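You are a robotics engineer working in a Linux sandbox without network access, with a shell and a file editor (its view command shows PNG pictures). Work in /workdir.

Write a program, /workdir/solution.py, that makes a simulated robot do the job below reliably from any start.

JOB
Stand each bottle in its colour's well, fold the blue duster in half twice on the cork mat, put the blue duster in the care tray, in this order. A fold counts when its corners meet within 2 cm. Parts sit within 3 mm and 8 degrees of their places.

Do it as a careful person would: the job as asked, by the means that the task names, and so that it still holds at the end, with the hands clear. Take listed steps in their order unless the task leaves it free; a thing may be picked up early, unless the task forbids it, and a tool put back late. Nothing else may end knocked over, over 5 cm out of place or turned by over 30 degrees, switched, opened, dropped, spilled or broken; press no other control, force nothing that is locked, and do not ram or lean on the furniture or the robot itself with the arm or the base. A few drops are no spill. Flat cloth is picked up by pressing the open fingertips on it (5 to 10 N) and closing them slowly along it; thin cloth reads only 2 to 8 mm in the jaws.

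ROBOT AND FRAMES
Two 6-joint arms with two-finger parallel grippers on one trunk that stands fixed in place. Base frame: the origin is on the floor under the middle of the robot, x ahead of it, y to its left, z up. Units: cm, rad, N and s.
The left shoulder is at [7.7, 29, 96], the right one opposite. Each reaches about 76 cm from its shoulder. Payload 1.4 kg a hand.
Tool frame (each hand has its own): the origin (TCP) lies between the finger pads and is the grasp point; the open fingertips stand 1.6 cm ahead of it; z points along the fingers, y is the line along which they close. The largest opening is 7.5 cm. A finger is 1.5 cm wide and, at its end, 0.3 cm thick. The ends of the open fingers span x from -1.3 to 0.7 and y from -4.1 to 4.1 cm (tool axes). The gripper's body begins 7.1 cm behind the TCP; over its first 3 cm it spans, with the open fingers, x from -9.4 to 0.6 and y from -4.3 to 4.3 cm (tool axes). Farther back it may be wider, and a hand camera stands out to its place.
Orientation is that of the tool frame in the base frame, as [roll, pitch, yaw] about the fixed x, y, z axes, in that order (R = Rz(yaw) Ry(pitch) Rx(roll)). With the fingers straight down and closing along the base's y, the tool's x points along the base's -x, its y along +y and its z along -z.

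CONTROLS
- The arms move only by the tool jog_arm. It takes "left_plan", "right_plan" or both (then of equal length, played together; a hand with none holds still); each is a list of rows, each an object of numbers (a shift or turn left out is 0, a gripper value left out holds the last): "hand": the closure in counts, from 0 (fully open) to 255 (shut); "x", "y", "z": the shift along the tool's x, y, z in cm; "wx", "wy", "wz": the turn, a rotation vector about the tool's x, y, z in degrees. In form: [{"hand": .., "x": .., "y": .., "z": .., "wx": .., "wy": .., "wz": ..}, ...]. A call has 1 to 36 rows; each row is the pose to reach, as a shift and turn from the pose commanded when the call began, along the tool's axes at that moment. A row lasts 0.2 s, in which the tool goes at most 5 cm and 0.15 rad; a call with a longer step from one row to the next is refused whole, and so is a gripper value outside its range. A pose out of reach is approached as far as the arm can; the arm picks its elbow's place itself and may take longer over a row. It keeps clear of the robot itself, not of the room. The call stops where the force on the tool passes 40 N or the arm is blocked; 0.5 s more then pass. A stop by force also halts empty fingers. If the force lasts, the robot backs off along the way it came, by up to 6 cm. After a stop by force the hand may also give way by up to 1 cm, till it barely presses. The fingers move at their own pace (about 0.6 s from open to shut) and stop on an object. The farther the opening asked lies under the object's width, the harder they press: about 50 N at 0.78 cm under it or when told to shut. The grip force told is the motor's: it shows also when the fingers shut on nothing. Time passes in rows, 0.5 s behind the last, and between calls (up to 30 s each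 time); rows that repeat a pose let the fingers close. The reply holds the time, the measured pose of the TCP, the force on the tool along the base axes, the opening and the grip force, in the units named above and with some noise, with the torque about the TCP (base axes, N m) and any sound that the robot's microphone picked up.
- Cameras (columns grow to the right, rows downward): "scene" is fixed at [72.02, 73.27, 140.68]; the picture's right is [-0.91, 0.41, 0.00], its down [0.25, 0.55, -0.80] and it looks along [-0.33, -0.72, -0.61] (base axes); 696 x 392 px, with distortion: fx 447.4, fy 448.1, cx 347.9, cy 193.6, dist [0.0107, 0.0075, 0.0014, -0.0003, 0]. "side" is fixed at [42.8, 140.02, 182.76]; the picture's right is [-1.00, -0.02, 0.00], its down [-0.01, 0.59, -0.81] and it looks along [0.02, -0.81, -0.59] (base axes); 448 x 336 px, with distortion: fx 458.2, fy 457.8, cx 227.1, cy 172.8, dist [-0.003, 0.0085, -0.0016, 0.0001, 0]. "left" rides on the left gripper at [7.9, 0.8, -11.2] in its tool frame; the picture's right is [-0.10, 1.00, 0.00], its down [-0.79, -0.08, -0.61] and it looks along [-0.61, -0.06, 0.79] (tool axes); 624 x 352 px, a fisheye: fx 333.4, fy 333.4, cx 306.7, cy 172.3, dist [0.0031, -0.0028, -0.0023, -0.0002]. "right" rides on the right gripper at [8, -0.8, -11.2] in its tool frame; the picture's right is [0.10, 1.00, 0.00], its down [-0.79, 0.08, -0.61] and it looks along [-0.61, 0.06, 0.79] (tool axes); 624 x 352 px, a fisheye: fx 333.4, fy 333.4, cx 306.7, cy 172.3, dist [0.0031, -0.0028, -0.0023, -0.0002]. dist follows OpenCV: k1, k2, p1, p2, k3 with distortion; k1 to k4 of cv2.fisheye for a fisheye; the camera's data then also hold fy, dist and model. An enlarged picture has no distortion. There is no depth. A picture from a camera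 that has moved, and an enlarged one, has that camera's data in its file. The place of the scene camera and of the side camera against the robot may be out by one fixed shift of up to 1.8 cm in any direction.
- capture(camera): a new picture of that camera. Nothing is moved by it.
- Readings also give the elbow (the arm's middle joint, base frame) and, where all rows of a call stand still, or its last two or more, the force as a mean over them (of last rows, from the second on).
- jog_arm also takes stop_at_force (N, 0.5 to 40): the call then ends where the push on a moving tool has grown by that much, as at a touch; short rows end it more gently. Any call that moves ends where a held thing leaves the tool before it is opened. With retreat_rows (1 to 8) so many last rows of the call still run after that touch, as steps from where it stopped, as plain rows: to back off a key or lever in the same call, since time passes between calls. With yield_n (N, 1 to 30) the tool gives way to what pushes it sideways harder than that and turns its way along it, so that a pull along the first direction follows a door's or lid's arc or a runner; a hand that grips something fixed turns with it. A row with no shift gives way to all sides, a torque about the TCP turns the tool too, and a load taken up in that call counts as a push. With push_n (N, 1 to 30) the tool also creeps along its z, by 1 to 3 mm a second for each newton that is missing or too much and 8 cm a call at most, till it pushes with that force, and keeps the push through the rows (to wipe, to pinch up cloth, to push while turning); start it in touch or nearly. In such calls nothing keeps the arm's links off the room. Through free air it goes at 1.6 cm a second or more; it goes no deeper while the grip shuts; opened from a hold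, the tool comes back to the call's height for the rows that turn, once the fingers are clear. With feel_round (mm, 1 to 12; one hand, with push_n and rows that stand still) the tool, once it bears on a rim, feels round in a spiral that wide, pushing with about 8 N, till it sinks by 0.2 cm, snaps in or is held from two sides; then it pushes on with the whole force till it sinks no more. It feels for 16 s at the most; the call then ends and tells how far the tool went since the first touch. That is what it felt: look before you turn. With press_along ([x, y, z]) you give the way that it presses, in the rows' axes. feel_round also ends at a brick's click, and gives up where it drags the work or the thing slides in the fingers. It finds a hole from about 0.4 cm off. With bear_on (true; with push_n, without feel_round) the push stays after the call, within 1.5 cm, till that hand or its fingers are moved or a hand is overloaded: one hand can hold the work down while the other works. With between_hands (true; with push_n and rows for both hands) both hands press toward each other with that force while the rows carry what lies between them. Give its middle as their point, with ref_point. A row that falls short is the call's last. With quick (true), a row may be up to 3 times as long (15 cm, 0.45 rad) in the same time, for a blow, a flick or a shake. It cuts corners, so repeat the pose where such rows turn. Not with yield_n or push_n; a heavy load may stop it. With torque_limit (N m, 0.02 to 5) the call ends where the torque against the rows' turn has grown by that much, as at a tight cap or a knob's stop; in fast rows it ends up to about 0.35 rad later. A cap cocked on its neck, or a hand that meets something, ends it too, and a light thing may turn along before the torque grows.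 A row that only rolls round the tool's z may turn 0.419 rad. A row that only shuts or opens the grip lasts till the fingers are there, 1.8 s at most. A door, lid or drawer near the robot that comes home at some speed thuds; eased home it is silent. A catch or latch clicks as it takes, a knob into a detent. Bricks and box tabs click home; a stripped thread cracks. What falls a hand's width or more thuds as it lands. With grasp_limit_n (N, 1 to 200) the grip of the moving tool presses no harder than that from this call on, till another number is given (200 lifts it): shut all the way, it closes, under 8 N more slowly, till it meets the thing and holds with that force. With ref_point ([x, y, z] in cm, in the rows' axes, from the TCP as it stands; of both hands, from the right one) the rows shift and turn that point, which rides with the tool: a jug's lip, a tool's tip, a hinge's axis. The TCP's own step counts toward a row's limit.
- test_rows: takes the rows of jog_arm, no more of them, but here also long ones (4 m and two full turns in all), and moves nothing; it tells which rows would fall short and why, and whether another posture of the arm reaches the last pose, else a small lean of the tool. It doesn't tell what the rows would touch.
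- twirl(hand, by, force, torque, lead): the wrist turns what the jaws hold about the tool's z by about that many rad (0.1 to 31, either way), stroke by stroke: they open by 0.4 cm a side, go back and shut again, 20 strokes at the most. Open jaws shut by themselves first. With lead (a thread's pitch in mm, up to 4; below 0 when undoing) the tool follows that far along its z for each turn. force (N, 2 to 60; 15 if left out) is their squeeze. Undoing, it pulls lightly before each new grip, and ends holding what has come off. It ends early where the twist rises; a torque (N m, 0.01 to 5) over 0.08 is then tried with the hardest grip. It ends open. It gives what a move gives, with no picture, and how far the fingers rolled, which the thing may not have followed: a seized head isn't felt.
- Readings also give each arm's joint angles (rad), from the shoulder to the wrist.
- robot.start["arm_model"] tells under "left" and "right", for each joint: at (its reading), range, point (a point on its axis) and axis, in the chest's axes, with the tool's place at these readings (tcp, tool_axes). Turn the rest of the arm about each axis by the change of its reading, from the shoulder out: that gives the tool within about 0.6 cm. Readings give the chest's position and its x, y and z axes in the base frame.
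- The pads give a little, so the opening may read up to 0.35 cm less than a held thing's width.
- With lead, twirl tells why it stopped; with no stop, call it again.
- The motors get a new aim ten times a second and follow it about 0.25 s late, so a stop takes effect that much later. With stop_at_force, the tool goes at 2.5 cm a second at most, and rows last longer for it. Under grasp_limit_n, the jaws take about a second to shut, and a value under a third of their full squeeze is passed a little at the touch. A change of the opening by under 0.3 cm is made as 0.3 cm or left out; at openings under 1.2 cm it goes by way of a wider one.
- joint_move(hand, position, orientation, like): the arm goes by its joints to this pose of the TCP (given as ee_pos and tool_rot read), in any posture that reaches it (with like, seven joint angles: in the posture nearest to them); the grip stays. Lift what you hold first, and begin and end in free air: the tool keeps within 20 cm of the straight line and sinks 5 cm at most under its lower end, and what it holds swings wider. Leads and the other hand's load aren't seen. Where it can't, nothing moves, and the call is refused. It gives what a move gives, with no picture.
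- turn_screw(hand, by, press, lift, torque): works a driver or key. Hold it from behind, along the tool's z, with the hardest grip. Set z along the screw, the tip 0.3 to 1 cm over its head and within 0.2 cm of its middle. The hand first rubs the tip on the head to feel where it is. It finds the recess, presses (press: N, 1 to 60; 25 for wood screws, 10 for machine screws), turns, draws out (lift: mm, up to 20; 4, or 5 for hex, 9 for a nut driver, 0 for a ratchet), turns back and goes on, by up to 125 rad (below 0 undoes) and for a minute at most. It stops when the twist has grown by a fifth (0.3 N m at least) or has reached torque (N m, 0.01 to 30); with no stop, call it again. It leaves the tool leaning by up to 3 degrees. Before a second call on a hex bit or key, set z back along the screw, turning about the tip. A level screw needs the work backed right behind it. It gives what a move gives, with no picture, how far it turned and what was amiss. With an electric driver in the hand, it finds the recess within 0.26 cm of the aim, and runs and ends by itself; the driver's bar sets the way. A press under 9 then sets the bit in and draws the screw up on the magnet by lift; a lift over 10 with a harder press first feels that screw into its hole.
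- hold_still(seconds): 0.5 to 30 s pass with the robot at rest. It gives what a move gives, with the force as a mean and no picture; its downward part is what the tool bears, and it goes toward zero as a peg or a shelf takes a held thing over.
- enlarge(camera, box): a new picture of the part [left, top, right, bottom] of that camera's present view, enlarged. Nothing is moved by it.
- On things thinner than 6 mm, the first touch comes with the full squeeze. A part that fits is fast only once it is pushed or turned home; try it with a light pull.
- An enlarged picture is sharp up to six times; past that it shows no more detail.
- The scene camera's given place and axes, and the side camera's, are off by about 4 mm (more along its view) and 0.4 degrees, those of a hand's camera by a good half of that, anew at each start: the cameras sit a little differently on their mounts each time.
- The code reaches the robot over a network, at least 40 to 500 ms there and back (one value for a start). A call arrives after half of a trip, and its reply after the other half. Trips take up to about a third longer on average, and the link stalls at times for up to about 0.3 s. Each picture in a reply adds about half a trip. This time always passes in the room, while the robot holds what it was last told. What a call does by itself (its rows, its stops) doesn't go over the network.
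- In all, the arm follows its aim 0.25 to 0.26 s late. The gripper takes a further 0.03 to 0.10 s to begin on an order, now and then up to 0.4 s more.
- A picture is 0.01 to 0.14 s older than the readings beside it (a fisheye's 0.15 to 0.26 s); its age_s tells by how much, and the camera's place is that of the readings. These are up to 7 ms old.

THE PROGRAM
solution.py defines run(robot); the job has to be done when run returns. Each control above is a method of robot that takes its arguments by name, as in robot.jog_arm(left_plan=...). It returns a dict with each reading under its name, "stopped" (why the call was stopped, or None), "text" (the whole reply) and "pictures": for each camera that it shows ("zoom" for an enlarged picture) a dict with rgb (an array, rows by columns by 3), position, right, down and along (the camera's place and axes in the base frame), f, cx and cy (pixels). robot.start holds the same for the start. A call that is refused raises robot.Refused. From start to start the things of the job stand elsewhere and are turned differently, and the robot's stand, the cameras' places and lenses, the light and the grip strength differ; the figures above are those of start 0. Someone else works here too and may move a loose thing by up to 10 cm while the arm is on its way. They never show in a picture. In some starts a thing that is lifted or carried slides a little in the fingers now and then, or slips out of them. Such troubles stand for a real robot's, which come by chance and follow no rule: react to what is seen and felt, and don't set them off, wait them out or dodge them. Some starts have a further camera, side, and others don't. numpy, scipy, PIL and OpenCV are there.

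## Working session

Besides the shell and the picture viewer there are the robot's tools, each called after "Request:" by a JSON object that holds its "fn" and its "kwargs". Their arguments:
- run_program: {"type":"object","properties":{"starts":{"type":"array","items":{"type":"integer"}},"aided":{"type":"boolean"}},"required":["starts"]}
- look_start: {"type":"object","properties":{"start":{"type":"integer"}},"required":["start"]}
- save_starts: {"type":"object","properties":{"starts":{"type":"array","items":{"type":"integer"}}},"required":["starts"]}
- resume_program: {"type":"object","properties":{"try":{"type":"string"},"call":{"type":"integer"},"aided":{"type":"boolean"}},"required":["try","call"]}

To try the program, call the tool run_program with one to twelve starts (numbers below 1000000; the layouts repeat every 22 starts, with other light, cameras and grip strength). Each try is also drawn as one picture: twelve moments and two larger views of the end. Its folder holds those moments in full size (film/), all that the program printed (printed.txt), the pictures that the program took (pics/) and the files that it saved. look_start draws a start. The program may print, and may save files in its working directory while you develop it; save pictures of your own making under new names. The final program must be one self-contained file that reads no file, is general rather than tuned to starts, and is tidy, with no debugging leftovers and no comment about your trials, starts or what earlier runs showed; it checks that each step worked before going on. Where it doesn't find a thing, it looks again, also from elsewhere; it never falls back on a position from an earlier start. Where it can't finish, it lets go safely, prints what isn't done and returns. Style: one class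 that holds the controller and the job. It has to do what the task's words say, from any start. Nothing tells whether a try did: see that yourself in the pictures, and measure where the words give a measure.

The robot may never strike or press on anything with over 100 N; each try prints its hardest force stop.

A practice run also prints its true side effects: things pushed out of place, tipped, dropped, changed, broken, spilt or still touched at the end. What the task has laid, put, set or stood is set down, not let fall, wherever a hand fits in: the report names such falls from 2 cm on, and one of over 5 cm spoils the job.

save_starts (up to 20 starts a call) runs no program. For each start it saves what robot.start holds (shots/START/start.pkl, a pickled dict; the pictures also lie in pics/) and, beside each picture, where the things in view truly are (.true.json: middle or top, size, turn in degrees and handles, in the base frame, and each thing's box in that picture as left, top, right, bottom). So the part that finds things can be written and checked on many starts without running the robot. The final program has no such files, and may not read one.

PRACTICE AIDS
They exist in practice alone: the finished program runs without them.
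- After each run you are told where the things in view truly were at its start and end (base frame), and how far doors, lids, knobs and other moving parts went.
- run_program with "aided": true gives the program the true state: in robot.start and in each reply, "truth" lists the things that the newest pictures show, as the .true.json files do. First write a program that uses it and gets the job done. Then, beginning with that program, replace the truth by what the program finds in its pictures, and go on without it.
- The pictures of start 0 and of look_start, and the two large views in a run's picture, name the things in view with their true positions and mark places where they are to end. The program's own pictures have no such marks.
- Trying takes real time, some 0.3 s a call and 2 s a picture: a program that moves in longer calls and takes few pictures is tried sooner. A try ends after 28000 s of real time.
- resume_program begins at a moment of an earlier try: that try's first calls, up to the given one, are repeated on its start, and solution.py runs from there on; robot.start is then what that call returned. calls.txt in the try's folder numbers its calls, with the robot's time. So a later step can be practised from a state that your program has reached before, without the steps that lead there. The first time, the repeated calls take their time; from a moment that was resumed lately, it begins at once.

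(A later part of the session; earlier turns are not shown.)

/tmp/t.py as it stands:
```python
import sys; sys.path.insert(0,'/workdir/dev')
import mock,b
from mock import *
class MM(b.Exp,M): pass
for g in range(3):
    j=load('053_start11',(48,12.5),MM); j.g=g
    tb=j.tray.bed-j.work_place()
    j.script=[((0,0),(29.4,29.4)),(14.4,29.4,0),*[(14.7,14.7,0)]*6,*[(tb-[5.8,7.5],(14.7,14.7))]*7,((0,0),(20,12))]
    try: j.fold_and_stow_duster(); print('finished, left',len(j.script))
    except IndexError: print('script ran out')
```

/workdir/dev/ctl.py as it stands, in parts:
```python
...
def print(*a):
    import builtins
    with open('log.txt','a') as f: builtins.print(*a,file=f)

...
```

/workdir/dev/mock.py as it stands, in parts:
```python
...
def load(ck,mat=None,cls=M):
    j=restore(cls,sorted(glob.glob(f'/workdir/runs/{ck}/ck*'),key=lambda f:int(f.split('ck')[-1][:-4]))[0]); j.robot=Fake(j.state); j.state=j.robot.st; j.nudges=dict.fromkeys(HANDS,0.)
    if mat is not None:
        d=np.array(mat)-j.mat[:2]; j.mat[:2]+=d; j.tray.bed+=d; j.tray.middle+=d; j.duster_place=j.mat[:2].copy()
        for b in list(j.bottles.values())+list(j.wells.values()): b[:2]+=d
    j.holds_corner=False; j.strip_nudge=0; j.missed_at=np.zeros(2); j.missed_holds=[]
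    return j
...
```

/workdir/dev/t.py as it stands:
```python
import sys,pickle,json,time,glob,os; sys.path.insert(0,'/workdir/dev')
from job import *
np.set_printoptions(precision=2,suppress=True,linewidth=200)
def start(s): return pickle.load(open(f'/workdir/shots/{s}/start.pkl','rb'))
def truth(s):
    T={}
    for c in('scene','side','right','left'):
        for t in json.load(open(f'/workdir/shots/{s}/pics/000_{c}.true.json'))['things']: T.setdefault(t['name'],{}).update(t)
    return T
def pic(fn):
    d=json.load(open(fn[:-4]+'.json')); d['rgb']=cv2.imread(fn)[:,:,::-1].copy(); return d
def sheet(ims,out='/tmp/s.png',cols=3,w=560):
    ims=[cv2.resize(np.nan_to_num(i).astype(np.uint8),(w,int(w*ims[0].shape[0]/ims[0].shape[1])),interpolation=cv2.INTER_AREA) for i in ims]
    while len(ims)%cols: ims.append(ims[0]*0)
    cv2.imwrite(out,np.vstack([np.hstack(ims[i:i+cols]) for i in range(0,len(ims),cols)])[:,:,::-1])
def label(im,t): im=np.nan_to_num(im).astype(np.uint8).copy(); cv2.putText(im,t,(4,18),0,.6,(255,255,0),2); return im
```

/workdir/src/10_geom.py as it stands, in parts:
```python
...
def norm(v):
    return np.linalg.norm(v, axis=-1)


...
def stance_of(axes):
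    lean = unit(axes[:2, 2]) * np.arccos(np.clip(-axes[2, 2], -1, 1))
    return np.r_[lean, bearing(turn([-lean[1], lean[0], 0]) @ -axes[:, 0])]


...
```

```bash
cd /workdir; for r in runs/098*; do echo ${r: -3} $(grep -A22 "^PUSH G.*(.\.00)" $r/log.txt | grep -E "^PUSH|^DID pinch|push_n" | sed -E 's/^PUSH G (.) (.).* \(([0-9]).00\).*/ | g\1\2\3/; s/.*push_n.* (F\[.*\]) (w[0-9.]+)( STOP)?.*/\2\3/; s/DID pinch.*w (.*)/=\1/' | tr '\n' ' '); done; grep -il "free corner\|all four\|four layers" dev/*.py bak -r | head; ls bak; grep -h "^EXP" runs/095_start2{35,41,32,46}/log.txt | cut -c1-170 | tail -60
```

```text
233 | g1l7 w0.59 =0.55 7.47 | g1l7 w0.52 =0.52 7.47 | g1l7 w0.52 =0.52 7.47
264 | g0l7 w0.28 =0.28 7.47 | g0l7 w0.35 =0.35 7.47 | g0l7 w0.33 =0.33 7.47
265 | g1l7 w1.79 STOP =0.31 7.46 | g1l7 w0.57 =0.55 7.46 | g1l7 w3.51 STOP =0.34 7.46 | g1r5 w0.13 =7.49 0.13 PUSH G 1 right () rim 2.26 tray (47.00, -24.90, 75.50) -90.00 PUSH G 1 right () rim 2.24 tray (47.00, -24.90, 75.50) -90.00
266
267 | g0l7 w0.2 =0.20 7.46 | g0l7 w0.2 =0.20 7.46 | g0l7 w0.26 =0.26 7.46 | g0r7 w0.2 =7.46 0.20 | g0r7 w0.2 =7.46 0.20 | g0r7 w0.17 =7.46 0.17 | g0r7 w0.2 =7.46 0.20
269 | g1l7 w3.29 STOP =0.18 7.51 | g1l7 w0.33 =0.33 7.51 | g1l7 w0.22 =0.22 7.51 | g1r7 w0.22 =7.51 0.22 | g1r6 w0.22 =7.51 0.22
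270 | g2l7 w1.33 STOP =1.33 7.46 | g2l7 w1.34 =1.50 7.46 | g2l7 w4.3 STOP =4.30 7.46 | g2r7 w1.28 =7.50 1.28 | g2r7 w1.3 =7.50 1.28 | g2r7 w1.46 =7.50 1.42 | g2r7 w1.41 =7.50 1.38
271 | g0l7 w0.64 =0.62 7.50 | g0l7 w0.62 =0.59 7.50 | g0l7 w0.36 =0.36 7.50
273 | g1l7 w2.34 STOP =0.53 7.49 | g1l7 w0.45 =0.45 7.49 | g1l7 w0.38 =0.38 7.49
274 | g2l7 w1.62 =1.35 7.42 | g2l7 w1.38 STOP =1.38 7.42 | g2l7 w3.51 STOP =3.81 7.42 | g2r7 w1.54 =7.51 1.51 | g2r7 w1.38 =7.51 1.35 | g2r7 w1.51 =7.51 1.51 | g2r7 w1.35 =7.51 1.32
275 | g0l7 w2.25 STOP =0.48 7.43 | g0l7 w0.69 =0.66 7.43 | g0l7 w0.6 =0.60 7.43 | g0r7 w0.24 =7.50 0.24 | g0r7 w0.22 =7.50 0.22 | g0r7 w0.22 =7.50 0.22 | g0r7 w0.2 =7.50 0.20
281
dev/job.py
bak/src_091/60_fold.py
bak/src_093/60_fold.py
bak/src_094/60_fold.py
bak/job_095.py
bak/src_095/60_fold.py
bak/src_098/60_fold.py
bak/src_098/20_outline.py
bak/job_098.py
bak/src_092/60_fold.py
harness_095.py
job_095.py
job_098.py
src_082
src_086
src_087
src_088
src_089
src_091
src_092
src_093
src_094
src_095
src_098
EXP survey2 ((2.30, -9.00, 0.10), (-6.90, 2.80, 0.10), (-0.80, -0.70, 2.30), (-4.10, 1.00, 4.10)) d [ 3.3  3.7  7.   8.9 11.9 15. ] 3D [ 5.2 15. ]
EXP survey0 ((4.50, -24.80, 0.10), (-17.60, -5.60, 0.10), (7.30, 6.10, 0.10), (6.40, -3.30, 0.10)) d [ 9.4 21.6 24.1 27.5 29.3 31. ] 3D [21.6 31. ]
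EXP survey0 ((4.50, -24.80, 0.10), (-17.60, -5.60, 0.10), (7.30, 6.10, 0.10), (6.40, -3.20, 0.10)) d [ 9.3 21.7 24.1 27.5 29.3 31. ] 3D [21.7 31. ]
EXP survey0 ((-8.00, -2.20, 2.40), (11.70, -5.30, 10.80), (-9.30, -1.10, 0.10), (-14.80, -7.40, 0.10)) d [ 1.7  8.4  8.6 19.9 21.4 26.6] 3D [ 8.4 28.7]
EXP survey0 ((-4.20, -3.30, 0.40), (6.80, 14.20, 1.00), (-14.40, -3.50, 0.70), (3.60, -23.40, 3.00)) d [10.2 20.7 21.6 26.8 27.6 37.7] 3D [20.7 37.8]
EXP laid0 ((13.60, -20.30, 0.20), (14.10, 7.80, 1.00), (-12.20, 8.00, 3.80), (-12.60, -17.70, 2.00)) d [25.7 26.3 26.3 28.1 36.9 38.3] 3D [26.4 38.5]
EXP survey0 ((13.60, -20.30, 0.20), (14.10, 7.80, 1.00), (-13.90, 10.00, 0.50), (-15.30, -18.00, 0.10)) d [28.  28.1 28.1 29.  39.1 40.9] 3D [28.1 40.9]
EXP survey0 ((13.60, -20.30, 0.20), (14.60, 8.10, 1.10), (-13.80, 10.00, 0.50), (-15.30, -18.00, 0.10)) d [28.  28.4 28.5 29.  39.7 40.9] 3D [28.4 40.9]
EXP pinched1 ((12.00, -20.30, 0.20), (12.80, 8.70, 1.10), (-11.20, 10.60, 0.30), (-13.10, -18.20, 0.10)) d [24.1 25.2 28.9 29.  37.3 38.6] 3D [25.2 38.6]
EXP hung1 ((11.60, -19.90, 4.10), (15.30, 8.70, 4.50), (11.00, 9.50, 3.70), (10.80, -18.40, 3.30)) d [ 1.7  4.4 27.5 27.9 28.8 29.4] 3D [ 4.4 29.4]
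EXP laid1 ((3.60, -20.50, 1.60), (4.10, 8.40, 1.50), (4.30, 9.20, 0.10), (2.70, -19.40, 1.00)) d [ 0.8  1.4 27.8 28.6 28.9 29.7] 3D [ 1.6 29.7]
EXP survey1 ((3.80, -20.50, 1.50), (4.00, 8.40, 1.40), (4.30, 9.20, 0.10), (2.80, -19.30, 0.90)) d [ 0.9  1.6 27.7 28.5 28.9 29.7] 3D [ 1.7 29.7]
EXP nipped2 ((3.10, -17.60, 1.40), (1.30, 6.50, 1.40), (1.50, 7.30, 0.10), (2.10, -16.90, 0.80)) d [ 0.8  1.2 23.4 24.2 24.2 25. ] 3D [ 1.5 25. ]
EXP hung2 ((18.40, 7.80, 4.40), (14.50, 4.00, 3.20), (17.00, 3.40, 1.30), (16.30, 7.10, 4.80)) d [2.2 2.6 3.6 3.8 4.6 5.4] 3D [3.2 5.6]
EXP laid2 ((7.60, 9.20, 1.10), (6.60, 6.00, 0.10), (10.10, 5.40, 0.80), (7.50, 8.80, 0.80)) d [0.4 2.9 3.4 3.6 4.3 4.5] 3D [3.  4.6]
EXP survey2 ((7.60, 9.20, 1.00), (6.60, 6.00, 0.10), (10.10, 5.40, 0.80), (7.50, 8.80, 0.80)) d [0.4 2.9 3.4 3.6 4.3 4.5] 3D [3.  4.6]
EXP laid3 ((-1.70, 1.70, 1.10), (-2.40, -1.30, 0.10), (1.00, -1.90, 0.80), (-1.70, 1.30, 0.90)) d [0.4 2.7 3.1 3.5 4.2 4.5] 3D [2.8 4.5]
EXP survey2 ((-1.70, 1.70, 1.00), (-2.40, -1.30, 0.10), (1.00, -1.80, 0.80), (-1.70, 1.30, 0.90)) d [0.4 2.7 3.1 3.4 4.1 4.4] 3D [2.8 4.4]
EXP gathered ((-2.20, 1.90, 1.50), (-4.10, -0.80, 0.10), (-1.30, 0.20, 0.30), (-2.40, 1.40, 0.90)) d [0.5 1.6 1.9 2.8 3.  3.3] 3D [1.7 3.6]
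EXP survey2 ((-3.30, 3.00, 1.50), (-3.30, -0.60, 0.10), (0.00, 0.00, 0.60), (-3.30, 2.40, 1.00)) d [0.6 3.  3.4 3.6 4.1 4.5] 3D [3.1 4.5]
EXP survey2 ((-3.10, 3.40, 1.40), (-3.00, -0.40, 0.10), (0.10, 0.10, 0.10), (-3.20, 2.40, 1.00)) d [1.  2.8 3.1 3.8 4.  4.6] 3D [2.9 4.8]
EXP pinched3 ((-3.20, 3.20, 1.30), (-3.20, -0.60, 0.10), (0.00, -0.10, 0.30), (-3.30, 2.30, 1.00)) d [0.9 2.9 3.2 3.8 4.1 4.6] 3D [3.  4.7]
EXP in3 ((-8.30, -33.40, 2.10), (-6.90, -33.70, 0.40), (-4.90, -35.00, 1.10), (-8.20, -33.90, 1.50)) d [0.5 1.3 1.4 2.4 3.5 3.8] 3D [1.7 3.9]
EXP tray ((-8.20, -33.30, 2.10), (-6.80, -33.70, 0.40), (-4.80, -35.00, 1.10), (-8.20, -33.90, 1.50)) d [0.6 1.4 1.5 2.4 3.6 3.8] 3D [1.8 3.9]
EXP gathered ((-6.70, -33.40, 2.40), (-6.70, -33.30, 0.90), (-5.00, -34.00, 1.20), (-7.00, -33.90, 1.10)) d [0.1 0.6 0.7 1.8 1.8 2. ] 3D [1.4 2.2]
EXP tray ((-6.10, -32.90, 1.60), (-5.80, -32.90, 0.40), (-4.00, -34.20, 0.90), (-6.80, -32.70, 1.20)) d [0.3 0.7 1.  2.2 2.5 3.2] 3D [1.2 3.2]
EXP survey0 ((8.20, 3.60, 0.40), (-0.30, 7.90, 0.10), (9.00, -2.80, 2.70), (4.80, -9.60, 0.10)) d [ 6.4  8.   9.5 13.6 14.2 18.2] 3D [ 8.4 18.2]
EXP survey0 ((7.90, 3.70, 0.50), (-0.60, 7.80, 0.10), (8.80, -2.70, 2.80), (4.80, -9.60, 0.10)) d [ 6.5  8.   9.4 13.7 14.1 18.2] 3D [ 8.4 18.2]
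EXP survey0 ((1.00, -2.90, 0.10), (4.30, -4.20, 6.60), (-4.90, -8.50, 1.40), (-11.60, -9.50, 0.60)) d [ 3.5  6.8  8.1 10.2 14.2 16.8] 3D [ 7.4 17.8]
EXP survey0 ((-18.10, 0.40, 0.70), (-3.40, 7.80, 1.30), (-18.40, -2.80, 0.10), (-2.40, -22.60, 3.30)) d [ 3.2 16.5 18.4 25.5 27.8 30.4] 3D [16.5 30.5]
EXP survey0 ((-19.40, -24.40, 0.30), (-28.60, -17.20, -16.00), (-26.90, -21.70, -3.20), (-2.00, -21.30, 0.60)) d [ 4.8  8.  11.7 17.7 24.9 26.9] 3D [13.7 31.6]
EXP survey0 ((-19.70, -24.10, 0.30), (-27.90, -17.80, -18.60), (-26.00, -23.20, -6.20), (-4.50, -20.80, 0.80)) d [ 5.7  6.4 10.3 15.6 21.6 23.6] 3D [13.7 30.5]
EXP survey0 ((-19.70, -24.10, 0.30), (-27.40, -17.00, -18.90), (-26.20, -22.50, -6.70), (-5.00, -21.20, 0.90)) d [ 5.6  6.7 10.5 15.  21.2 22.8] 3D [13.4 30.2]
EXP survey0 ((-20.80, -24.60, 0.10), (-27.20, -15.30, -19.90), (-26.50, -22.10, -8.90), (-7.20, -23.20, 0.40)) d [ 6.2  6.8 11.3 13.7 19.3 21.5] 3D [13.  29.6]
EXP survey0 ((-20.80, -24.60, 0.10), (-27.20, -15.30, -19.90), (-26.50, -22.10, -8.90), (-7.20, -23.20, 0.40)) d [ 6.2  6.8 11.3 13.7 19.3 21.5] 3D [13.  29.6]
EXP survey0 ((1.20, -8.10, 1.90), (-5.20, -2.10, 0.10), (-3.70, -2.30, 0.80), (9.20, -5.00, 0.50)) d [ 1.5  7.6  8.6  8.8 13.2 14.7] 3D [ 7.7 14.7]
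EXP survey0 ((1.60, -8.00, 1.80), (-5.20, -2.10, 0.10), (-3.50, -2.80, 0.60), (9.20, -4.90, 0.10)) d [ 1.8  7.3  8.2  9.  12.9 14.7] 3D [ 7.4 14.7]
EXP survey0 ((-10.10, -1.10, 0.30), (7.40, 4.60, 3.50), (5.10, 3.50, 3.20), (-1.50, -10.20, 0.60)) d [ 2.5 12.5 15.2 15.9 17.3 18.4] 3D [12.5 18.7]
EXP survey0 ((4.70, -15.90, 4.00), (9.90, 3.40, 4.00), (11.30, 2.50, 1.70), (-14.60, -4.20, 0.50)) d [ 1.7 19.5 20.  22.6 25.7 26.8] 3D [19.7 26.8]
EXP laid0 ((-18.50, -18.10, 3.30), (8.90, -18.40, 1.80), (10.30, 9.50, 0.10), (-18.90, 8.60, 2.50)) d [26.7 27.4 27.9 29.2 38.8 39.9] 3D [27.4 40. ]
EXP survey0 ((-19.50, -19.50, 0.70), (8.90, -18.50, 1.80), (10.30, 9.50, 0.10), (-19.10, 9.40, 1.00)) d [28.  28.4 28.9 29.4 39.5 41.6] 3D [28.4 41.6]
EXP pinched1 ((-18.10, -19.20, 0.20), (7.00, -18.50, 1.80), (8.50, 9.90, 0.10), (-16.70, 10.00, 1.00)) d [25.1 25.2 28.4 29.2 37.1 39.4] 3D [25.2 39.4]
EXP hung1 ((5.20, -19.80, 3.50), (8.40, -18.90, 4.20), (9.80, 9.60, 3.00), (6.20, 8.60, 2.20)) d [ 3.3  3.7 27.6 28.4 28.5 29.8] 3D [ 3.8 29.8]
EXP laid1 ((-2.90, -20.20, 0.50), (-2.60, -18.60, 1.90), (-1.30, 9.70, 0.70), (-1.60, 9.10, 0.50)) d [ 0.7  1.6 27.7 28.3 29.3 29.9] 3D [ 2.1 29.9]
EXP survey1 ((-2.90, -20.30, 0.50), (-2.50, -18.60, 1.90), (-1.40, 9.60, 0.70), (-1.60, 9.10, 0.50)) d [ 0.5  1.7 27.7 28.2 29.4 29.9] 3D [ 2.2 29.9]
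EXP nipped2 ((-5.20, -18.90, 0.60), (-4.80, -16.30, 1.80), (-2.90, 7.10, 0.70), (-3.10, 7.30, 0.40)) d [ 0.3  2.6 23.5 23.7 26.1 26.3] 3D [ 2.9 26.3]
EXP hung2 ((12.60, 5.30, 1.80), (13.50, 5.50, 4.90), (9.20, 5.60, 2.20), (11.00, 5.40, 1.40)) d [0.9 1.6 1.8 2.5 3.4 4.3] 3D [2.  5.1]
EXP laid2 ((3.50, 7.20, 0.90), (0.60, 7.00, 2.10), (1.80, 8.40, 0.30), (3.30, 7.70, 0.60)) d [0.5 1.7 1.8 2.1 2.8 2.9] 3D [1.7 3.2]
EXP survey2 ((3.50, 7.20, 0.90), (0.70, 7.00, 2.10), (1.80, 8.40, 0.30), (3.30, 7.80, 0.60)) d [0.6 1.6 1.8 2.1 2.7 2.8] 3D [1.6 3.1]
EXP gathered ((3.10, 7.50, 0.90), (-0.20, 6.80, 3.20), (2.80, 7.40, 0.80), (2.90, 7.40, 0.30)) d [0.1 0.2 0.3 3.1 3.2 3.4] 3D [0.5 4.3]
EXP survey2 ((4.20, 7.20, 0.80), (0.70, 6.80, 3.20), (3.10, 7.40, 0.90), (3.90, 7.20, 0.50)) d [0.3 0.8 1.1 2.5 3.2 3.5] 3D [0.9 4.3]
EXP laid3 ((-4.50, -0.50, 0.60), (-7.80, -0.60, 2.70), (-5.50, 0.60, 0.70), (-4.50, -0.10, 0.20)) d [0.4 1.2 1.5 2.6 3.3 3.3] 3D [1.3 4.2]
EXP survey2 ((-4.50, -0.50, 0.60), (-7.80, -0.60, 2.70), (-5.50, 0.60, 0.70), (-4.40, -0.10, 0.20)) d [0.4 1.3 1.5 2.6 3.3 3.4] 3D [1.4 4.2]
EXP gathered ((-5.20, -0.40, 1.80), (-7.70, -1.80, 3.20), (-5.20, -0.20, 1.80), (-5.20, -0.40, 1.20)) d [0.  0.2 0.2 2.9 2.9 3. ] 3D [0.6 3.5]
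EXP survey2 ((-4.50, -0.70, 1.50), (-7.40, -0.70, 3.20), (-5.00, -0.20, 1.90), (-4.60, -0.60, 1.40)) d [0.1 0.6 0.7 2.5 2.8 2.9] 3D [0.8 3.4]
EXP pinched3 ((-4.40, -0.80, 1.40), (-7.20, -0.90, 3.10), (-4.80, -0.40, 1.90), (-4.40, -0.80, 1.20)) d [0.  0.6 0.6 2.5 2.8 2.8] 3D [0.8 3.4]
EXP in3 ((-3.10, -35.70, 0.70), (-6.10, -36.00, 2.40), (-4.50, -33.30, 0.90), (-3.70, -33.60, 0.70)) d [0.9 2.2 2.8 3.  3.1 3.4] 3D [2.2 3.8]
EXP tray ((-3.10, -35.60, 0.70), (-6.10, -35.90, 2.40), (-4.50, -33.30, 0.90), (-3.70, -33.60, 0.70)) d [0.9 2.1 2.7 3.  3.1 3.3] 3D [2.1 3.7]
EXP gathered ((-4.30, -35.40, 1.20), (-5.10, -36.00, 2.70), (-4.10, -34.70, 1.30), (-3.80, -34.70, 0.70)) d [0.3 0.7 0.9 1.  1.6 1.8] 3D [0.7 2.7]
EXP tray ((-3.10, -35.80, 1.30), (-5.10, -35.60, 2.90), (-3.80, -34.40, 1.10), (-3.00, -34.50, 0.80)) d [0.8 1.3 1.6 1.8 2.  2.4] 3D [1.4 3.2]
```

```bash
cd /workdir; ls runs/098_start275/pics | tail -40 | tr '\n' ' '; grep -n "PUSH\|MAP\|stow" runs/098_start275/log.txt | cut -c1-120 | sed -n 8,40p; python3 - <<'E'
import pickle
d=pickle.load(open('/workdir/runs/098_start275/calls.pkl','rb'))
print([t for t in d[300][2].get('truth',[]) if 'duster' in t['name']])
E
cat dev/ex2.py | head -30
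```

```text
477_right.json 477_right.png 479_right.json 479_right.png 494_zoom.json 494_zoom.png 495_zoom.json 495_zoom.png 496_left.json 496_left.png 498_right.json 498_right.png 500_right.json 500_right.png 502_right.json 502_right.png 504_right.json 504_right.png 506_right.json 506_right.png 515_left.json 515_left.png 528_zoom.json 528_zoom.png 529_zoom.json 529_zoom.png 531_right.json 531_right.png 534_right.json 534_right.png 547_zoom.json 547_zoom.png 548_zoom.json 548_zoom.png 549_left.json 549_left.png 553_left.json 553_left.png 555_left.json 555_left.png 335:MAP 282 t 484.40 area 218.76 hidden 0.00 size [15.51 14.49] filled 0.974 short [0.88 1.41 0.19 0.69] untidy 0.88
355:MAP 297 t 511.00 area 229.60 hidden 0.00 size [15.76 14.71] filled 0.990 short [0.68 1.01 0.45 1.02] untidy 0.68
357:PUSH G 0 left (7.00) rim -30.13 tray (47.00, -30.00, 75.50) -90.00
376:MAP 313 t 544.60 area 225.24 hidden 0.00 size [15.21 14.67] filled 1.009 short [0.31 0.7  0.3  0.76] untidy 0.31
378:PUSH G 0 left (7.00) rim -29.70 tray (47.00, -30.00, 75.50) -90.00
397:MAP 329 t 577.60 area 223.96 hidden 0.00 size [15.15 14.69] filled 1.007 short [0.38 0.75 0.48 0.73] untidy 0.38
399:PUSH G 0 left (7.00) rim -29.56 tray (47.00, -30.00, 75.50) -90.00
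418:MAP 345 t 610.80 area 221.44 hidden 0.00 size [15.15 14.56] filled 1.004 short [0.45 0.74 0.35 0.88] untidy 0.45
425:MAP 349 t 614.50 area 221.56 hidden 0.00 size [15.13 14.59] filled 1.003 short [0.46 0.74 0.44 0.92] untidy 0.46
442:DID stow () -> True t 642.70 w 7.50 3.00
445:MAP 364 t 646.70 area 239.76 hidden 57.20 size [15.75 15.2 ] filled 1.002 short [0.27 0.31 0.53 1.  ] untidy 0.45
447:PUSH G 0 right (7.00) rim 5.12 tray (47.00, -30.00, 75.50) -90.00
463:MAP 377 t 676.40 area 238.32 hidden 57.76 size [15.74 15.07] filled 1.005 short [0.03 0.23 0.52 0.88] untidy 0.44
465:PUSH G 0 right (7.00) rim 4.89 tray (47.00, -30.00, 75.50) -90.00
479:MAP 388 t 698.60 area 238.80 hidden 57.04 size [15.79 15.13] filled 1.000 short [-0.19  0.47  0.44  0.94] untidy 0.4
481:PUSH G 0 right (7.00) rim 4.53 tray (47.00, -30.00, 75.50) -90.00
497:MAP 401 t 727.50 area 236.52 hidden 57.04 size [15.71 15.04] filled 1.001 short [-0.23  0.44  0.55  0.88] untidy 0.4
499:PUSH G 0 right (7.00) rim 4.37 tray (47.00, -30.00, 75.50) -90.00
513:MAP 412 t 749.90 area 237.96 hidden 57.36 size [15.76 15.07] filled 1.002 short [-0.22  0.47  0.6   0.94] untidy 0.4
520:MAP 416 t 754.40 area 253.92 hidden 52.48 size [16.25 15.8 ] filled 0.989 short [1.23 0.78 0.5  0.61] untidy 1.23
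526:MAP 420 t 758.30 area 254.32 hidden 53.76 size [16.2 15.8] filled 0.994 short [1.13 0.85 0.42 0.57] untidy 1.13
533:MAP 425 t 762.80 area 261.12 hidden 52.32 size [16.49 15.88] filled 0.997 short [-0.06  0.96  0.56  0.57] untidy 1.1
537:MAP 427 t 770.00 area 236.48 hidden 56.72 size [15.65 14.99] filled 1.008 short [-0.15  0.44  0.49  0.86] untidy 0.3
561:MAP 445 t 813.00 area 209.12 hidden 0.00 size [25.26  9.23] filled 0.897 short [1.34 1.1  1.59 1.73] untidy 9.96
602:MAP 478 t 874.60 area 384.64 hidden 0.08 size [15.89 31.1 ] filled 0.779 short [-1.33  0.49  6.02  6.32] untidy 15.8
626:MAP 496 t 916.40 area 471.20 hidden 0.00 size [25.12 21.3 ] filled 0.881 short [ 1.75  0.7   4.76 -0.06] untidy 9.82
653:    j.get_bearings(); j.stand_bottles(); j.fold_and_stow_duster()
655:  File "/workdir/dev/job.py", line 1854, in fold_and_stow_duster
[{'name': 'blue duster', 'centre': [37.8, 6.8, 74.7], 'corners': [[29.6, 13.7, 74.1], [30.6, 0.0, 76.6], [44.3, -1.0, 74.4], [45.6, 13.2, 74.4]], 'top_z': 76.8, 'own_corners': [[45.6, 13.2, 74.4], [44.4, 13.7, 74.4], [43.7, 14.1, 75.7], [45.4, 12.4, 74.9]], 'lies_open': 0.27}]
from t import *
import re
from callpics import fit
# first occurrence of each stage per run
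ims=[]; want=sys.argv[3].split(',')
for r in sys.argv[1].split(','):
    d=glob.glob(f'/workdir/runs/{r}*')[0]; L=open(d+'/log.txt').read().split('\n')
    fs=[f for f in sorted(glob.glob(d+'/pics/*.png'),key=lambda f:int(os.path.basename(f).split('_')[0])) if not os.path.basename(f).startswith('000')]
    pics=[i for i,l in enumerate(L) if re.match(r'  #\d+ (enlarge|capture)',l)]; fs=fs[-len(pics):]
    for wn in want:
        c=[i for i,l in enumerate(L) if l.startswith('STAGE') and l.split()[1]==wn]
        if c:
            i=c[-1] if wn=='nipped2' else c[0]
            ims.append((d.split('start')[-1]+' '+wn,fs[pics.index(max(p for p in pics if p<i))]))
cols=int(sys.argv[2]); w=1400//cols; asp=float(os.environ.get("A",.62))
sheet([label(fit(np.clip(pic(f)['rgb']*1.5,0,255).astype(np.uint8),w,int(w*asp)),t) for t,f in ims],cols=cols,w=w)
```

```bash
cd /workdir; python3 - <<'E'
import sys,glob,pickle,re; sys.path.insert(0,'dev')
from harness import *
for r in sorted(glob.glob('runs/09[45]_*')):
    L=open(r+'/log.txt').read().split('\n')
    try: calls=pickle.load(open(r+'/calls.pkl','rb'))
    except Exception: continue
    out=[]; on=False
    for l in L:
        if l.startswith('EXP laid2'): on=True
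        if not on: continue
        if l.startswith('EXP') and l.split()[1] in('laid2','laid3','gathered','survey2','tray','in3'):
            if '3D' in l: out.append(l.split()[1][0:4]+l.split()[1][-1]+':'+l.split('3D')[1].strip(' []').split()[-1])
        m=re.match(r'  #(\d+) .*push_n.*\} (\w) .* w([\d.]+)',l)
        if m:
            n=int(m[1]); k=n-(int(L[0].split()[0][1:]) -1 if L[0].startswith('  #') else 0)
            try:
                rep=calls[k][2]; h={'l':'left','r':'right'}[m[2]]; s=np.degrees(stance_of(Rotation.from_euler('xyz',rep[h+'_tool_rot']).as_matrix()))
                out.append(f'<{m[2]} w{m[3]} lean{norm(s[:2]):.0f}>')
            except Exception: out.append(f'<{m[2]} w{m[3]}>')
    if out: print(r[-12:],' '.join(out))
E
grep -n "def gather" -A28 bak/src_095/60_fold.py; grep -n "def stow" -A32 bak/src_095/60_fold.py
```

```text
094_start221 laid2:2.2 surv2:2.2 <l w0.78 lean9> laid2:6.9 surv2:7.2 <l w0.2 lean9> laid2:15.6 surv2:14.8 <l w4.25 lean22> laid2:8.3 surv2:8.4
094_start222 laid2:3. surv2:3. <l w0.18 lean3> laid2:5. surv2:4.9 <l w0.21 lean3> laid2:10.6 surv2:11.1 <l w0.0 lean5> surv2:11.5
094_start223 laid2:2.1 surv2:2.1 <l w0.21 lean7> laid2:6.9 surv2:6.8 <l w4.2 lean12> surv2:6.6 <l w4.23 lean13> surv2:6.5
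094_start227 laid2:2.8 surv2:2.8 <l w0.75 lean8> laid2:5.4
094_start228 laid2:2.8 surv2:2.8 <l w0.0 lean6> surv2:2.6 <l w0.22 lean5> laid2:6.7 surv2:6.9 <l w0.58 lean6> laid2:11.1 surv2:11.1
094_start231 laid2:2.3 surv2:2.3 <l w0.48 lean12> laid2:5.8 surv2:6. <l w0.0 lean6> surv2:5.7 <l w0.14 lean7> laid2:5. surv2:5.2
095_start232 laid2:16.2 surv2:16.2 <l w0.43 lean8> laid3:14.7 surv2:15. <r w0.46 lean30> <l w0.3 lean4> <r w0.0 lean20> <l w0.16 lean1> <r w0.2 lean16> <l w0.2 lean1> <l w6.55 lean27> <l w0.66 lean1> <r w0.2 lean18> <l w0.23 lean2> laid2:4.6 surv2:4.6 <l w0.38 lean7> laid3:4.5 surv2:4.4 <l w0.15 lean5> gathd:3.6 surv2:4.5 <l w1.47 lean8> surv2:4.8 <r w0.33 lean11> in33:3.9 trayy:3.9 <r w0.13 lean40> gathd:2.2 trayy:3.2
095_start234 laid2:2.7 surv2:2.7 <l w0.18 lean7> laid3:2.7 surv2:2.7 <l w0.46 lean1> gathd:2.1 surv2:2.1 <l w0.28 lean1> gathd:1.8 surv2:1.8 <r w0.28 lean11> in33:2.2 trayy:2.3 <r w1.46 lean42> gathd:1.3 trayy:0.9 <r w0.44 lean41> gathd:1.2 trayy:0.9
095_start235 laid2:2.7 surv2:2.7 <l w0.4 lean11> laid3:2.5 surv2:2.5 <l w0.25 lean4> gathd:3. surv2:2.9 <l w1.48 lean5> surv2:2.8 <r w0.18 lean8> in33:4.8 trayy:4.8 <r w0.07 lean38> gathd:3.3 trayy:4. <r w0.4 lean25> <r w0.22 lean23> <l w0.14 lean34> <r w0.0 lean2> <r w0.29 lean1>
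095_start236 laid2:5. surv2:5.1 <l w0.13 lean14> gathd:5.4 surv2:5.4 <l w0.29 lean9> laid3:4.8 surv2:4.9 <l w0.61 lean1> gathd:6.3 surv2:6.9 <r w0.45 lean14> in33:1.7 trayy:1.7 <r w0.43 lean43> gathd:1.4 trayy:1.6 <r w0.47 lean29> <r w0.27 lean42> <l w0.16 lean10> <r w0.14 lean24> <l w0.2 lean2> <r w7.33 lean55> <l w6.59 lean3>
095_start238 laid2:3. surv2:3. <l w0.27 lean9> laid3:3. surv2:3. <l w0.14 lean3> gathd:1.3 surv2:2.8 <l w1.54 lean9> surv2:2.9 <r w0.38 lean8> in33:3.1 trayy:3.1 <r w0.24 lean38> gathd:1.6 trayy:1.7 <r w0.45 lean24> <r w0.22 lean24> <l w0.18 lean37> <r w0.16 lean2> <r w0.19 lean2>
095_start239 laid2:3.8 surv2:3.9 <l w0.09 lean4> gathd:4.2 surv2:4.5 <l w0.54 lean8> laid3:3.1 surv2:3. <l w1.12 lean5> gathd:3.2 surv2:3.9 <r w0.49 lean7> in33:2. trayy:2. <r w0.71 lean39> gathd:2.1 trayy:1.9 <r w0.42 lean18> <r w0.2 lean47> <l w0.0 lean24> <l w0.0 lean37> <l w0.17 lean28> <r w0.14 lean33> <r w0.2 lean3> <l w0.31 lean6>
095_start241 laid2:6.1 surv2:6.1 <l w0.38 lean9> laid3:6.1 surv2:6.1 <l w0.12 lean9> gathd:5.1 surv2:5.6 <l w1.5 lean14> surv2:6.4 <r w0.55 lean11> in33:5.8 trayy:5.6 <r w0.2 lean37> gathd:3.7 trayy:4.9 <r w0.72 lean25> <r w0.7 lean32> <l w0.28 lean49> <r w0.15 lean9> <r w0.2 lean10> <l w0.2 lean0> <r w0.2 lean11> <l w0.2 lean2> <r w0.28 lean3> <l w0.85 lean1> laid2:20. surv2:20. <r w0.15 lean36> <l w0.0 lean1>
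095_start246 laid2:3.2 surv2:3.1 <l w0.28 lean17> gathd:4.3 surv2:4.3 <l w0.24 lean11> laid3:4.2 surv2:4.2 <l w0.45 lean2> gathd:3.5 surv2:3.4 <r w0.24 lean11> in33:3.8 trayy:3.7 <r w0.49 lean41> gathd:2.7 trayy:3.2
095_start250 laid2:2. surv2:2. <l w0.0 lean8> surv2:2. <l w1.5 lean4> gathd:2.4 surv2:2.2 <l w0.4 lean3> gathd:3. surv2:2.4 <r w0.2 lean11> in33:2.7 trayy:2.7 gathd:2.7 trayy:2.7 gathd:2.7 trayy:2.7 <r w0.45 lean28> <r w0.2 lean26> <l w0.17 lean5> <r w0.2 lean6> <l w6.6 lean32> <l w6.6 lean4> <r w0.2 lean2> <l w0.23 lean2>
225:    def stow(self, duster, box):
226-        """Take the folded duster by the corner where its creases meet, since all layers are joined
227-        there, and draw it over the rim into the tray. Tells whether it came to that."""
228-        v, inward = self.v, unit(box.ahead + box.left)
229-        if not self.take_middle("right", duster, box):
230-            return False
231-        self.stage("pinched3", at=duster.middle, size=22)
232-        facing = self.stance("right")[2]
233-        self.sweep({"right": self.tip("right")[:2]}, -inward, [(2, 3), (4, v["high3"])], {"right": np.r_[0.3 * inward, facing]})
234-        self.find_tray([self.look(name) for name in self.fixed])
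235-        axes = np.array([direction(self.tray.yaw), across(direction(self.tray.yaw))])
236-        self.lead({"right": [self.on_mat(self.tray.bed + np.array(place) @ axes, height) for *place, height in v["path3"]]},
237-                  {"right": np.r_[v["lean3"] * unit(axes.sum(0)), self.tray.yaw - np.pi / 4]}, 2.5)
238-        self.duster_place = self.tray.bed
239-        self.stage("in3")
240-        self.release({"right": -v["wipe3"] * unit(axes.sum(0))}, 3.0)
241-        return True
242-
243-    def look_into_tray(self):
244-        self.travel({"right": self.reachable("right", at_height(self.tray.bed - [12, 0], self.bench + 22), 0.0)}, FULL_OPENING)
245-        return self.look_at_duster(["right"], [])
246-
247-    def take_out(self, duster):
248-        """Lift the duster out of the tray and lay it on the mat."""
249-        self.travel({"left": self.lookout("left", 0.1)})
250-        if self.try_pinch({"right": ridge(duster.middle, direction(self.tray.yaw), 5.0, lean=0.4)}, duster):
251-            self.lead({"right": [self.on_mat(duster.middle - [3, 0], 26)]})
252-            self.draw_out({"right": upright(0.4)}, False)
253-
254-    def fold_and_stow_duster(self):
255-        folds, keeper, ironed, relaid, todo = 0, None, False, 0, []
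256-        for _ in range(self.rounds):
257-            if self.state["t"] > self.v["until"] + 80 * folds:
```

```bash
cd /workdir; python3 - <<'E'
import sys,glob,pickle,re; sys.path.insert(0,'dev')
from harness import *
ims=[]
for r in sorted(glob.glob('runs/098_*')):
    L=open(r+'/log.txt').read().split('\n')
    i=[i for i,l in enumerate(L) if l.startswith('DID stow')]
    if not i: continue
    l=[l for l in L[i[0]:] if l.startswith('MAP ')][0]; n=int(l.split()[1])
    d=pickle.load(open(f'{r}/map{n:03d}.pkl','rb')); im=cv2.imdecode(d['tops'][0],1)
    g0=d['mat'][:2]-34; c=((d['tray'].bed-g0)/.1).round().astype(int)
    im=np.clip(im.astype(float)*1.5,0,255).astype(np.uint8)
    for q,k in enumerate(d['corners']): cv2.circle(im,tuple(((k[:2]-g0)/.1).round().astype(int).tolist()),2,(0,0,255),-1)
    im=im[c[1]-130:c[1]+130,c[0]-130:c[0]+130]
    im=np.ascontiguousarray(im.transpose(1,0,2)[::-1,::-1]); im=cv2.resize(im,(360,360))
    cv2.putText(im,r[-3:]+' %.1f u%s'%(norm(d['corners'][:,None]-d['corners']).max(),l.split()[-1]),(5,350),0,.6,(0,255,255),2); ims.append(im)
while len(ims)%4: ims.append(ims[0]*0)
cv2.imwrite('/tmp/s.png',np.vstack([np.hstack(ims[i:i+4]) for i in range(0,len(ims),4)]))
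E
```

```text
(no output)
```

View /tmp/s.png

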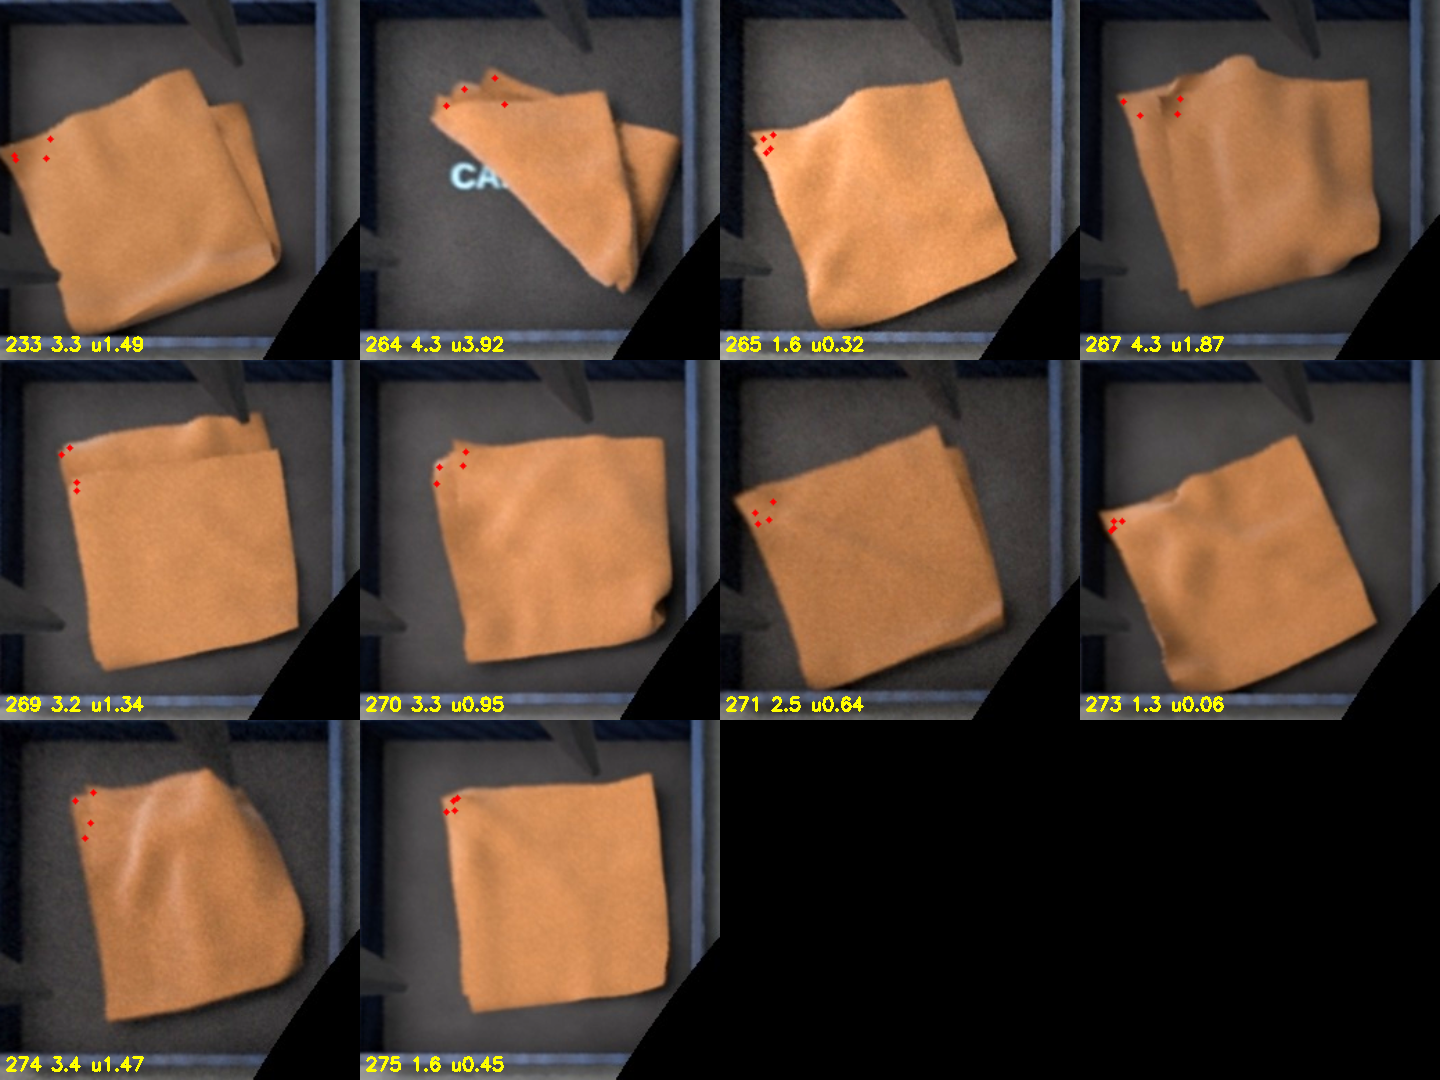

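```bash
cd /workdir; sed -n 150,224p bak/src_095/60_fold.py; grep -A19 "^PUSH G . right" runs/098_start270/log.txt | head -42 | cut -c1-170
```

```text
        for shares in curled:
            hand, (short, inward) = HANDS[1 - shares[1]], shortfall(duster, box, shares)
            self.short(box, shares, short, "before")
            start = max(5.6, 2 * short + 1.5)
            spot = scoop(box.at(*shares), inward, start, 1.3, step=-0.1, end=min(start + 1, 7.3))
            self.try_pinch({hand: spot}, duster, 3.0)
            if shares != curled[-1]:
                self.travel({hand: self.lookout(hand, 0.1)}, FULL_OPENING)

    def nip(self, hand, place, height, wish):
        """Let go of a standing ridge, straddle it at another place, shut the fingers on it and
        lift it a little."""
        stance = self.stances_for([{hand: self.on_mat(place, height)}], {hand: wish}, {hand: self.stance(hand)}, [hand])[0][hand]
        self.set_fingers([hand], 5.0)
        poses = [self.tip_pose(self.on_mat(place, level), stance) for level in (4, height + 1, height)]
        position, axes = self.pose(hand)
        self.move({hand: [(position + 1.5 * UP, axes), *poses[:2]]}, 2.0)
        self.settle({hand: poses[2]}, 0.2)
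        self.jog({hand: [make_row(opening=opening) for opening in (4, 3, 2, 1, 0, 0, 0)]})
        self.note("PINCH nip", hand, self.opening(hand), self.tip(hand) - self.mat, np.degrees(stance))
        self.shift(hand, self.v["lift2"] * UP)

    def fold_strip(self, duster, box):
        """Raise a ridge across the middle of the halved duster, lift it by that and lay it down.
        Tells whether it came to that.

        Only at the first crease does a pinch take both layers. The ridge that it leaves is pinched
        again farther along."""
        v, start = self.v, box.at(0, 0.5)
        aside = self.strip_nudge - 0.3 * direction(self.outward("left", start)) @ box.left
        if not self.try_pinch({"left": ridge(start + 0.3 * box.ahead + aside * box.left, box.ahead, v["width2"])}, duster, v["lift1"]):
            return False
        self.halves_differ("left", box.ahead)
        start += box.left * ((self.tip("left")[:2] - start) @ box.left)
        self.nip("left", start + v["walk"][0] * box.ahead, v["walk"][1], upright(bearing(box.ahead)))
        view, place = self.look("left"), self.tip("left")[:2]
        rims = [self.rim_seen(view, (place + 6 * way)[None], way) for way in (box.left, -box.left)]
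        self.note("RIMS", *rims, rims[0] - rims[1])
        self.stage("nipped2", at=duster.middle, size=30)
        if abs(rims[0] - rims[1]) > 1.7:
            self.strip_nudge += 0.2 * np.sign(rims[0] - rims[1])
            return False
        end = np.minimum(self.work_place() + v["end2"], self.mat[:2] + [-1.5, 5])
        return self.holds_duster("left") and self.lay_down({"left": end}, AHEAD, {"left": np.pi / 2}, v["lean2"])

    def take_middle(self, hand, duster, box):
        """Pinch the folded duster at the corner where its creases meet: all layers are joined there."""
        short, inward = shortfall(duster, box, (0, 0))
        spot = scoop(box.at(0, 0) + short * inward, inward, self.v["bite3"], self.v["bite3"] + 1.8, step=0.3)
        return self.try_pinch({hand: spot}, duster, 1.5)

    def draw_even(self, duster, box):
        """Draw the folded duster along the mat by the corner where its creases meet, which pulls
        the slack out of its layers."""
        self.travel({"right": self.lookout("right", -0.5)})
        if self.take_middle("left", duster, box):
            way = unit(box.ahead + box.left)
            end = self.tip("left")[:2] - 12 * way
            self.sweep({"left": end}, way, self.v["even"], {"left": np.r_[0.6 * way, self.stance("left")[2]]})
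            self.stage("laid3")
            self.release({"left": -1.2 * way}, 3.0)
            self.duster_place = end + 9 * way

    def square_up(self, hand, duster, box, end, inset):
        """Push the folded duster's free corners together from both sides."""
        way = unit(box.ahead + box.left)
        spot = ridge(box.at(1, 1) - inset * way, way, 7.0, end, 0.65 * (hand == "right"))
        self.try_pinch({hand: spot}, duster, 0.5)
        self.stage("gathered", at=box.at(1, 1), size=14)
        self.release({hand: np.zeros(2)}, 4.0)

    def tuck(self, hand, duster, box):
        short, inward = shortfall(duster, box, (1, 1))
        self.try_pinch({hand: scoop(box.at(1, 1) + short * inward, inward, 3.0, 4.6, step=0.3, end=1.5)}, duster, 3.0)

PUSH G 2 right (7.00) rim 5.60 tray (42.00, -30.00, 75.50) -90.00
  #286 t500.5 jog_arm n=10  r [43.85, -25.42, 83.28] F[1.2, 0.1, 0.4] w6.98
  #287 capture right
DID shift_seen (right) -> [0.4 0.4] t 500.50 w 7.50 6.98
  #288 t503.5 jog_arm n=5  r [43.92, -24.82, 77.86] F[0.2, -0.2, 0.1] w6.98
  #289 t504.5 jog_arm n=2  r [43.97, -24.67, 76.75] F[-0.4, 0.1, -0.2] w6.98
  #290 t510.0 jog_arm n=18 {'push_n': 7, 'grasp_limit_n': 200} r [44.76, -24.5, 76.27] F[0.0, -0.6, 6.6] w1.28
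  #291 t511.8 jog_arm n=3  r [44.04, -24.62, 77.07] F[0.1, 0.3, 0.2] w1.28
DID pinch () -> True t 511.80 w 7.50 1.28
  #292 t513.2 jog_arm n=1  r [44.14, -24.6, 77.09] F[1.4, -0.6, 0.3] w1.28
  #293 t515.1 jog_arm n=6  r [44.06, -24.65, 82.93] F[-0.2, 0.5, -0.7] w1.58
  #294 t517.7 jog_arm n=10  l [27.18, 31.77, 96.74] F[-0.6, 0.5, 0.1] w7.5 | r [33.51, -36.75, 95.76] F[-0.1, 0.5, -0.2] w7.49
  #295 capture right
MAP 295 t 517.70 area 240.32 hidden 57.84 size [15.31 16.06] filled 0.977 short [0.79 0.58 0.68 1.69] untidy 0.79
EXP tray ((-3.30, -37.30, 1.90), (-3.80, -37.00, 1.70), (-4.70, -35.40, 0.40), (-3.70, -36.00, 0.40)) pairs 1.17 all 2.80 untidy 0.79 n 295 295
PUSH G 2 right (7.00) rim 5.70 tray (42.00, -30.00, 75.50) -90.00
  #296 t521.8 jog_arm n=10  r [43.34, -25.6, 83.14] F[0.1, -0.5, 0.1] w6.99
  #297 capture right
DID shift_seen (right) -> [0.6 0.6] t 521.80 w 7.50 6.99
  #298 t524.6 jog_arm n=5  r [43.89, -24.69, 77.93] F[0.6, -0.3, -0.3] w6.99
  #299 t525.7 jog_arm n=2  r [43.83, -24.72, 76.81] F[-0.6, 0.0, 0.3] w6.99
  #300 t535.4 jog_arm n=18 {'push_n': 7, 'grasp_limit_n': 200} r [44.65, -24.59, 76.27] F[-1.0, -1.9, 6.0] w1.3
  #301 t536.8 jog_arm n=3  r [43.89, -24.53, 77.0] F[0.6, -0.4, -0.8] w1.28
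DID pinch () -> True t 536.80 w 7.50 1.28
  #302 t538.1 jog_arm n=1  r [43.84, -24.55, 76.99] F[0.2, -0.6, -0.9] w1.28
  #303 t540.0 jog_arm n=6  r [43.88, -24.65, 82.81] F[-0.1, -0.9, -0.2] w1.58
  #304 t542.6 jog_arm n=10  l [27.24, 31.85, 96.69] F[-0.9, 0.1, 0.8] w7.5 | r [33.61, -36.68, 95.78] F[0.7, 0.6, 0.2] w7.5
  #305 capture right
MAP 305 t 542.60 area 241.16 hidden 57.60 size [15.44 15.93] filled 0.981 short [0.6  0.52 0.64 1.72] untidy 0.63
EXP tray ((-3.30, -37.50, 1.90), (-3.80, -37.30, 1.60), (-4.50, -36.10, 0.40), (-3.50, -36.10, 0.40)) pairs 1.00 all 2.38 untidy 0.63 n 305 305
PUSH G 2 right (7.00) rim 5.93 tray (42.00, -30.00, 75.50) -90.00
  #306 t546.7 jog_arm n=10  r [43.45, -26.04, 83.52] F[0.4, 0.6, 0.4] w7.01
  #307 capture right
DID shift_seen (right) -> [0.6 0.4] t 546.70 w 7.50 7.01
  #308 t549.6 jog_arm n=5  r [43.81, -25.11, 77.97] F[0.6, -0.7, 0.0] w7.01
  #309 t550.7 jog_arm n=2  r [43.73, -25.17, 76.73] F[-1.3, 0.4, 0.6] w7.01
  #310 t555.5 jog_arm n=18 {'push_n': 7, 'grasp_limit_n': 200} r [44.7, -25.12, 76.26] F[-2.4, -1.1, 9.0] w1.46
  #311 t556.8 jog_arm n=3  r [43.95, -25.09, 77.02] F[0.5, -1.1, -0.2] w1.42
DID pinch () -> True t 556.80 w 7.50 1.42
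  #312 t557.6 jog_arm n=1  r [43.95, -25.14, 76.99] F[-0.4, -0.5, -0.3] w1.42
  #313 t559.5 jog_arm n=6  r [43.87, -25.18, 82.81] F[0.4, -0.7, -1.0] w1.42
  #314 t562.1 jog_arm n=10  l [27.26, 31.8, 96.71] F[0.1, 0.5, -0.6] w7.5 | r [33.7, -36.74, 96.05] F[-0.1, 1.2, -0.2] w7.5
```

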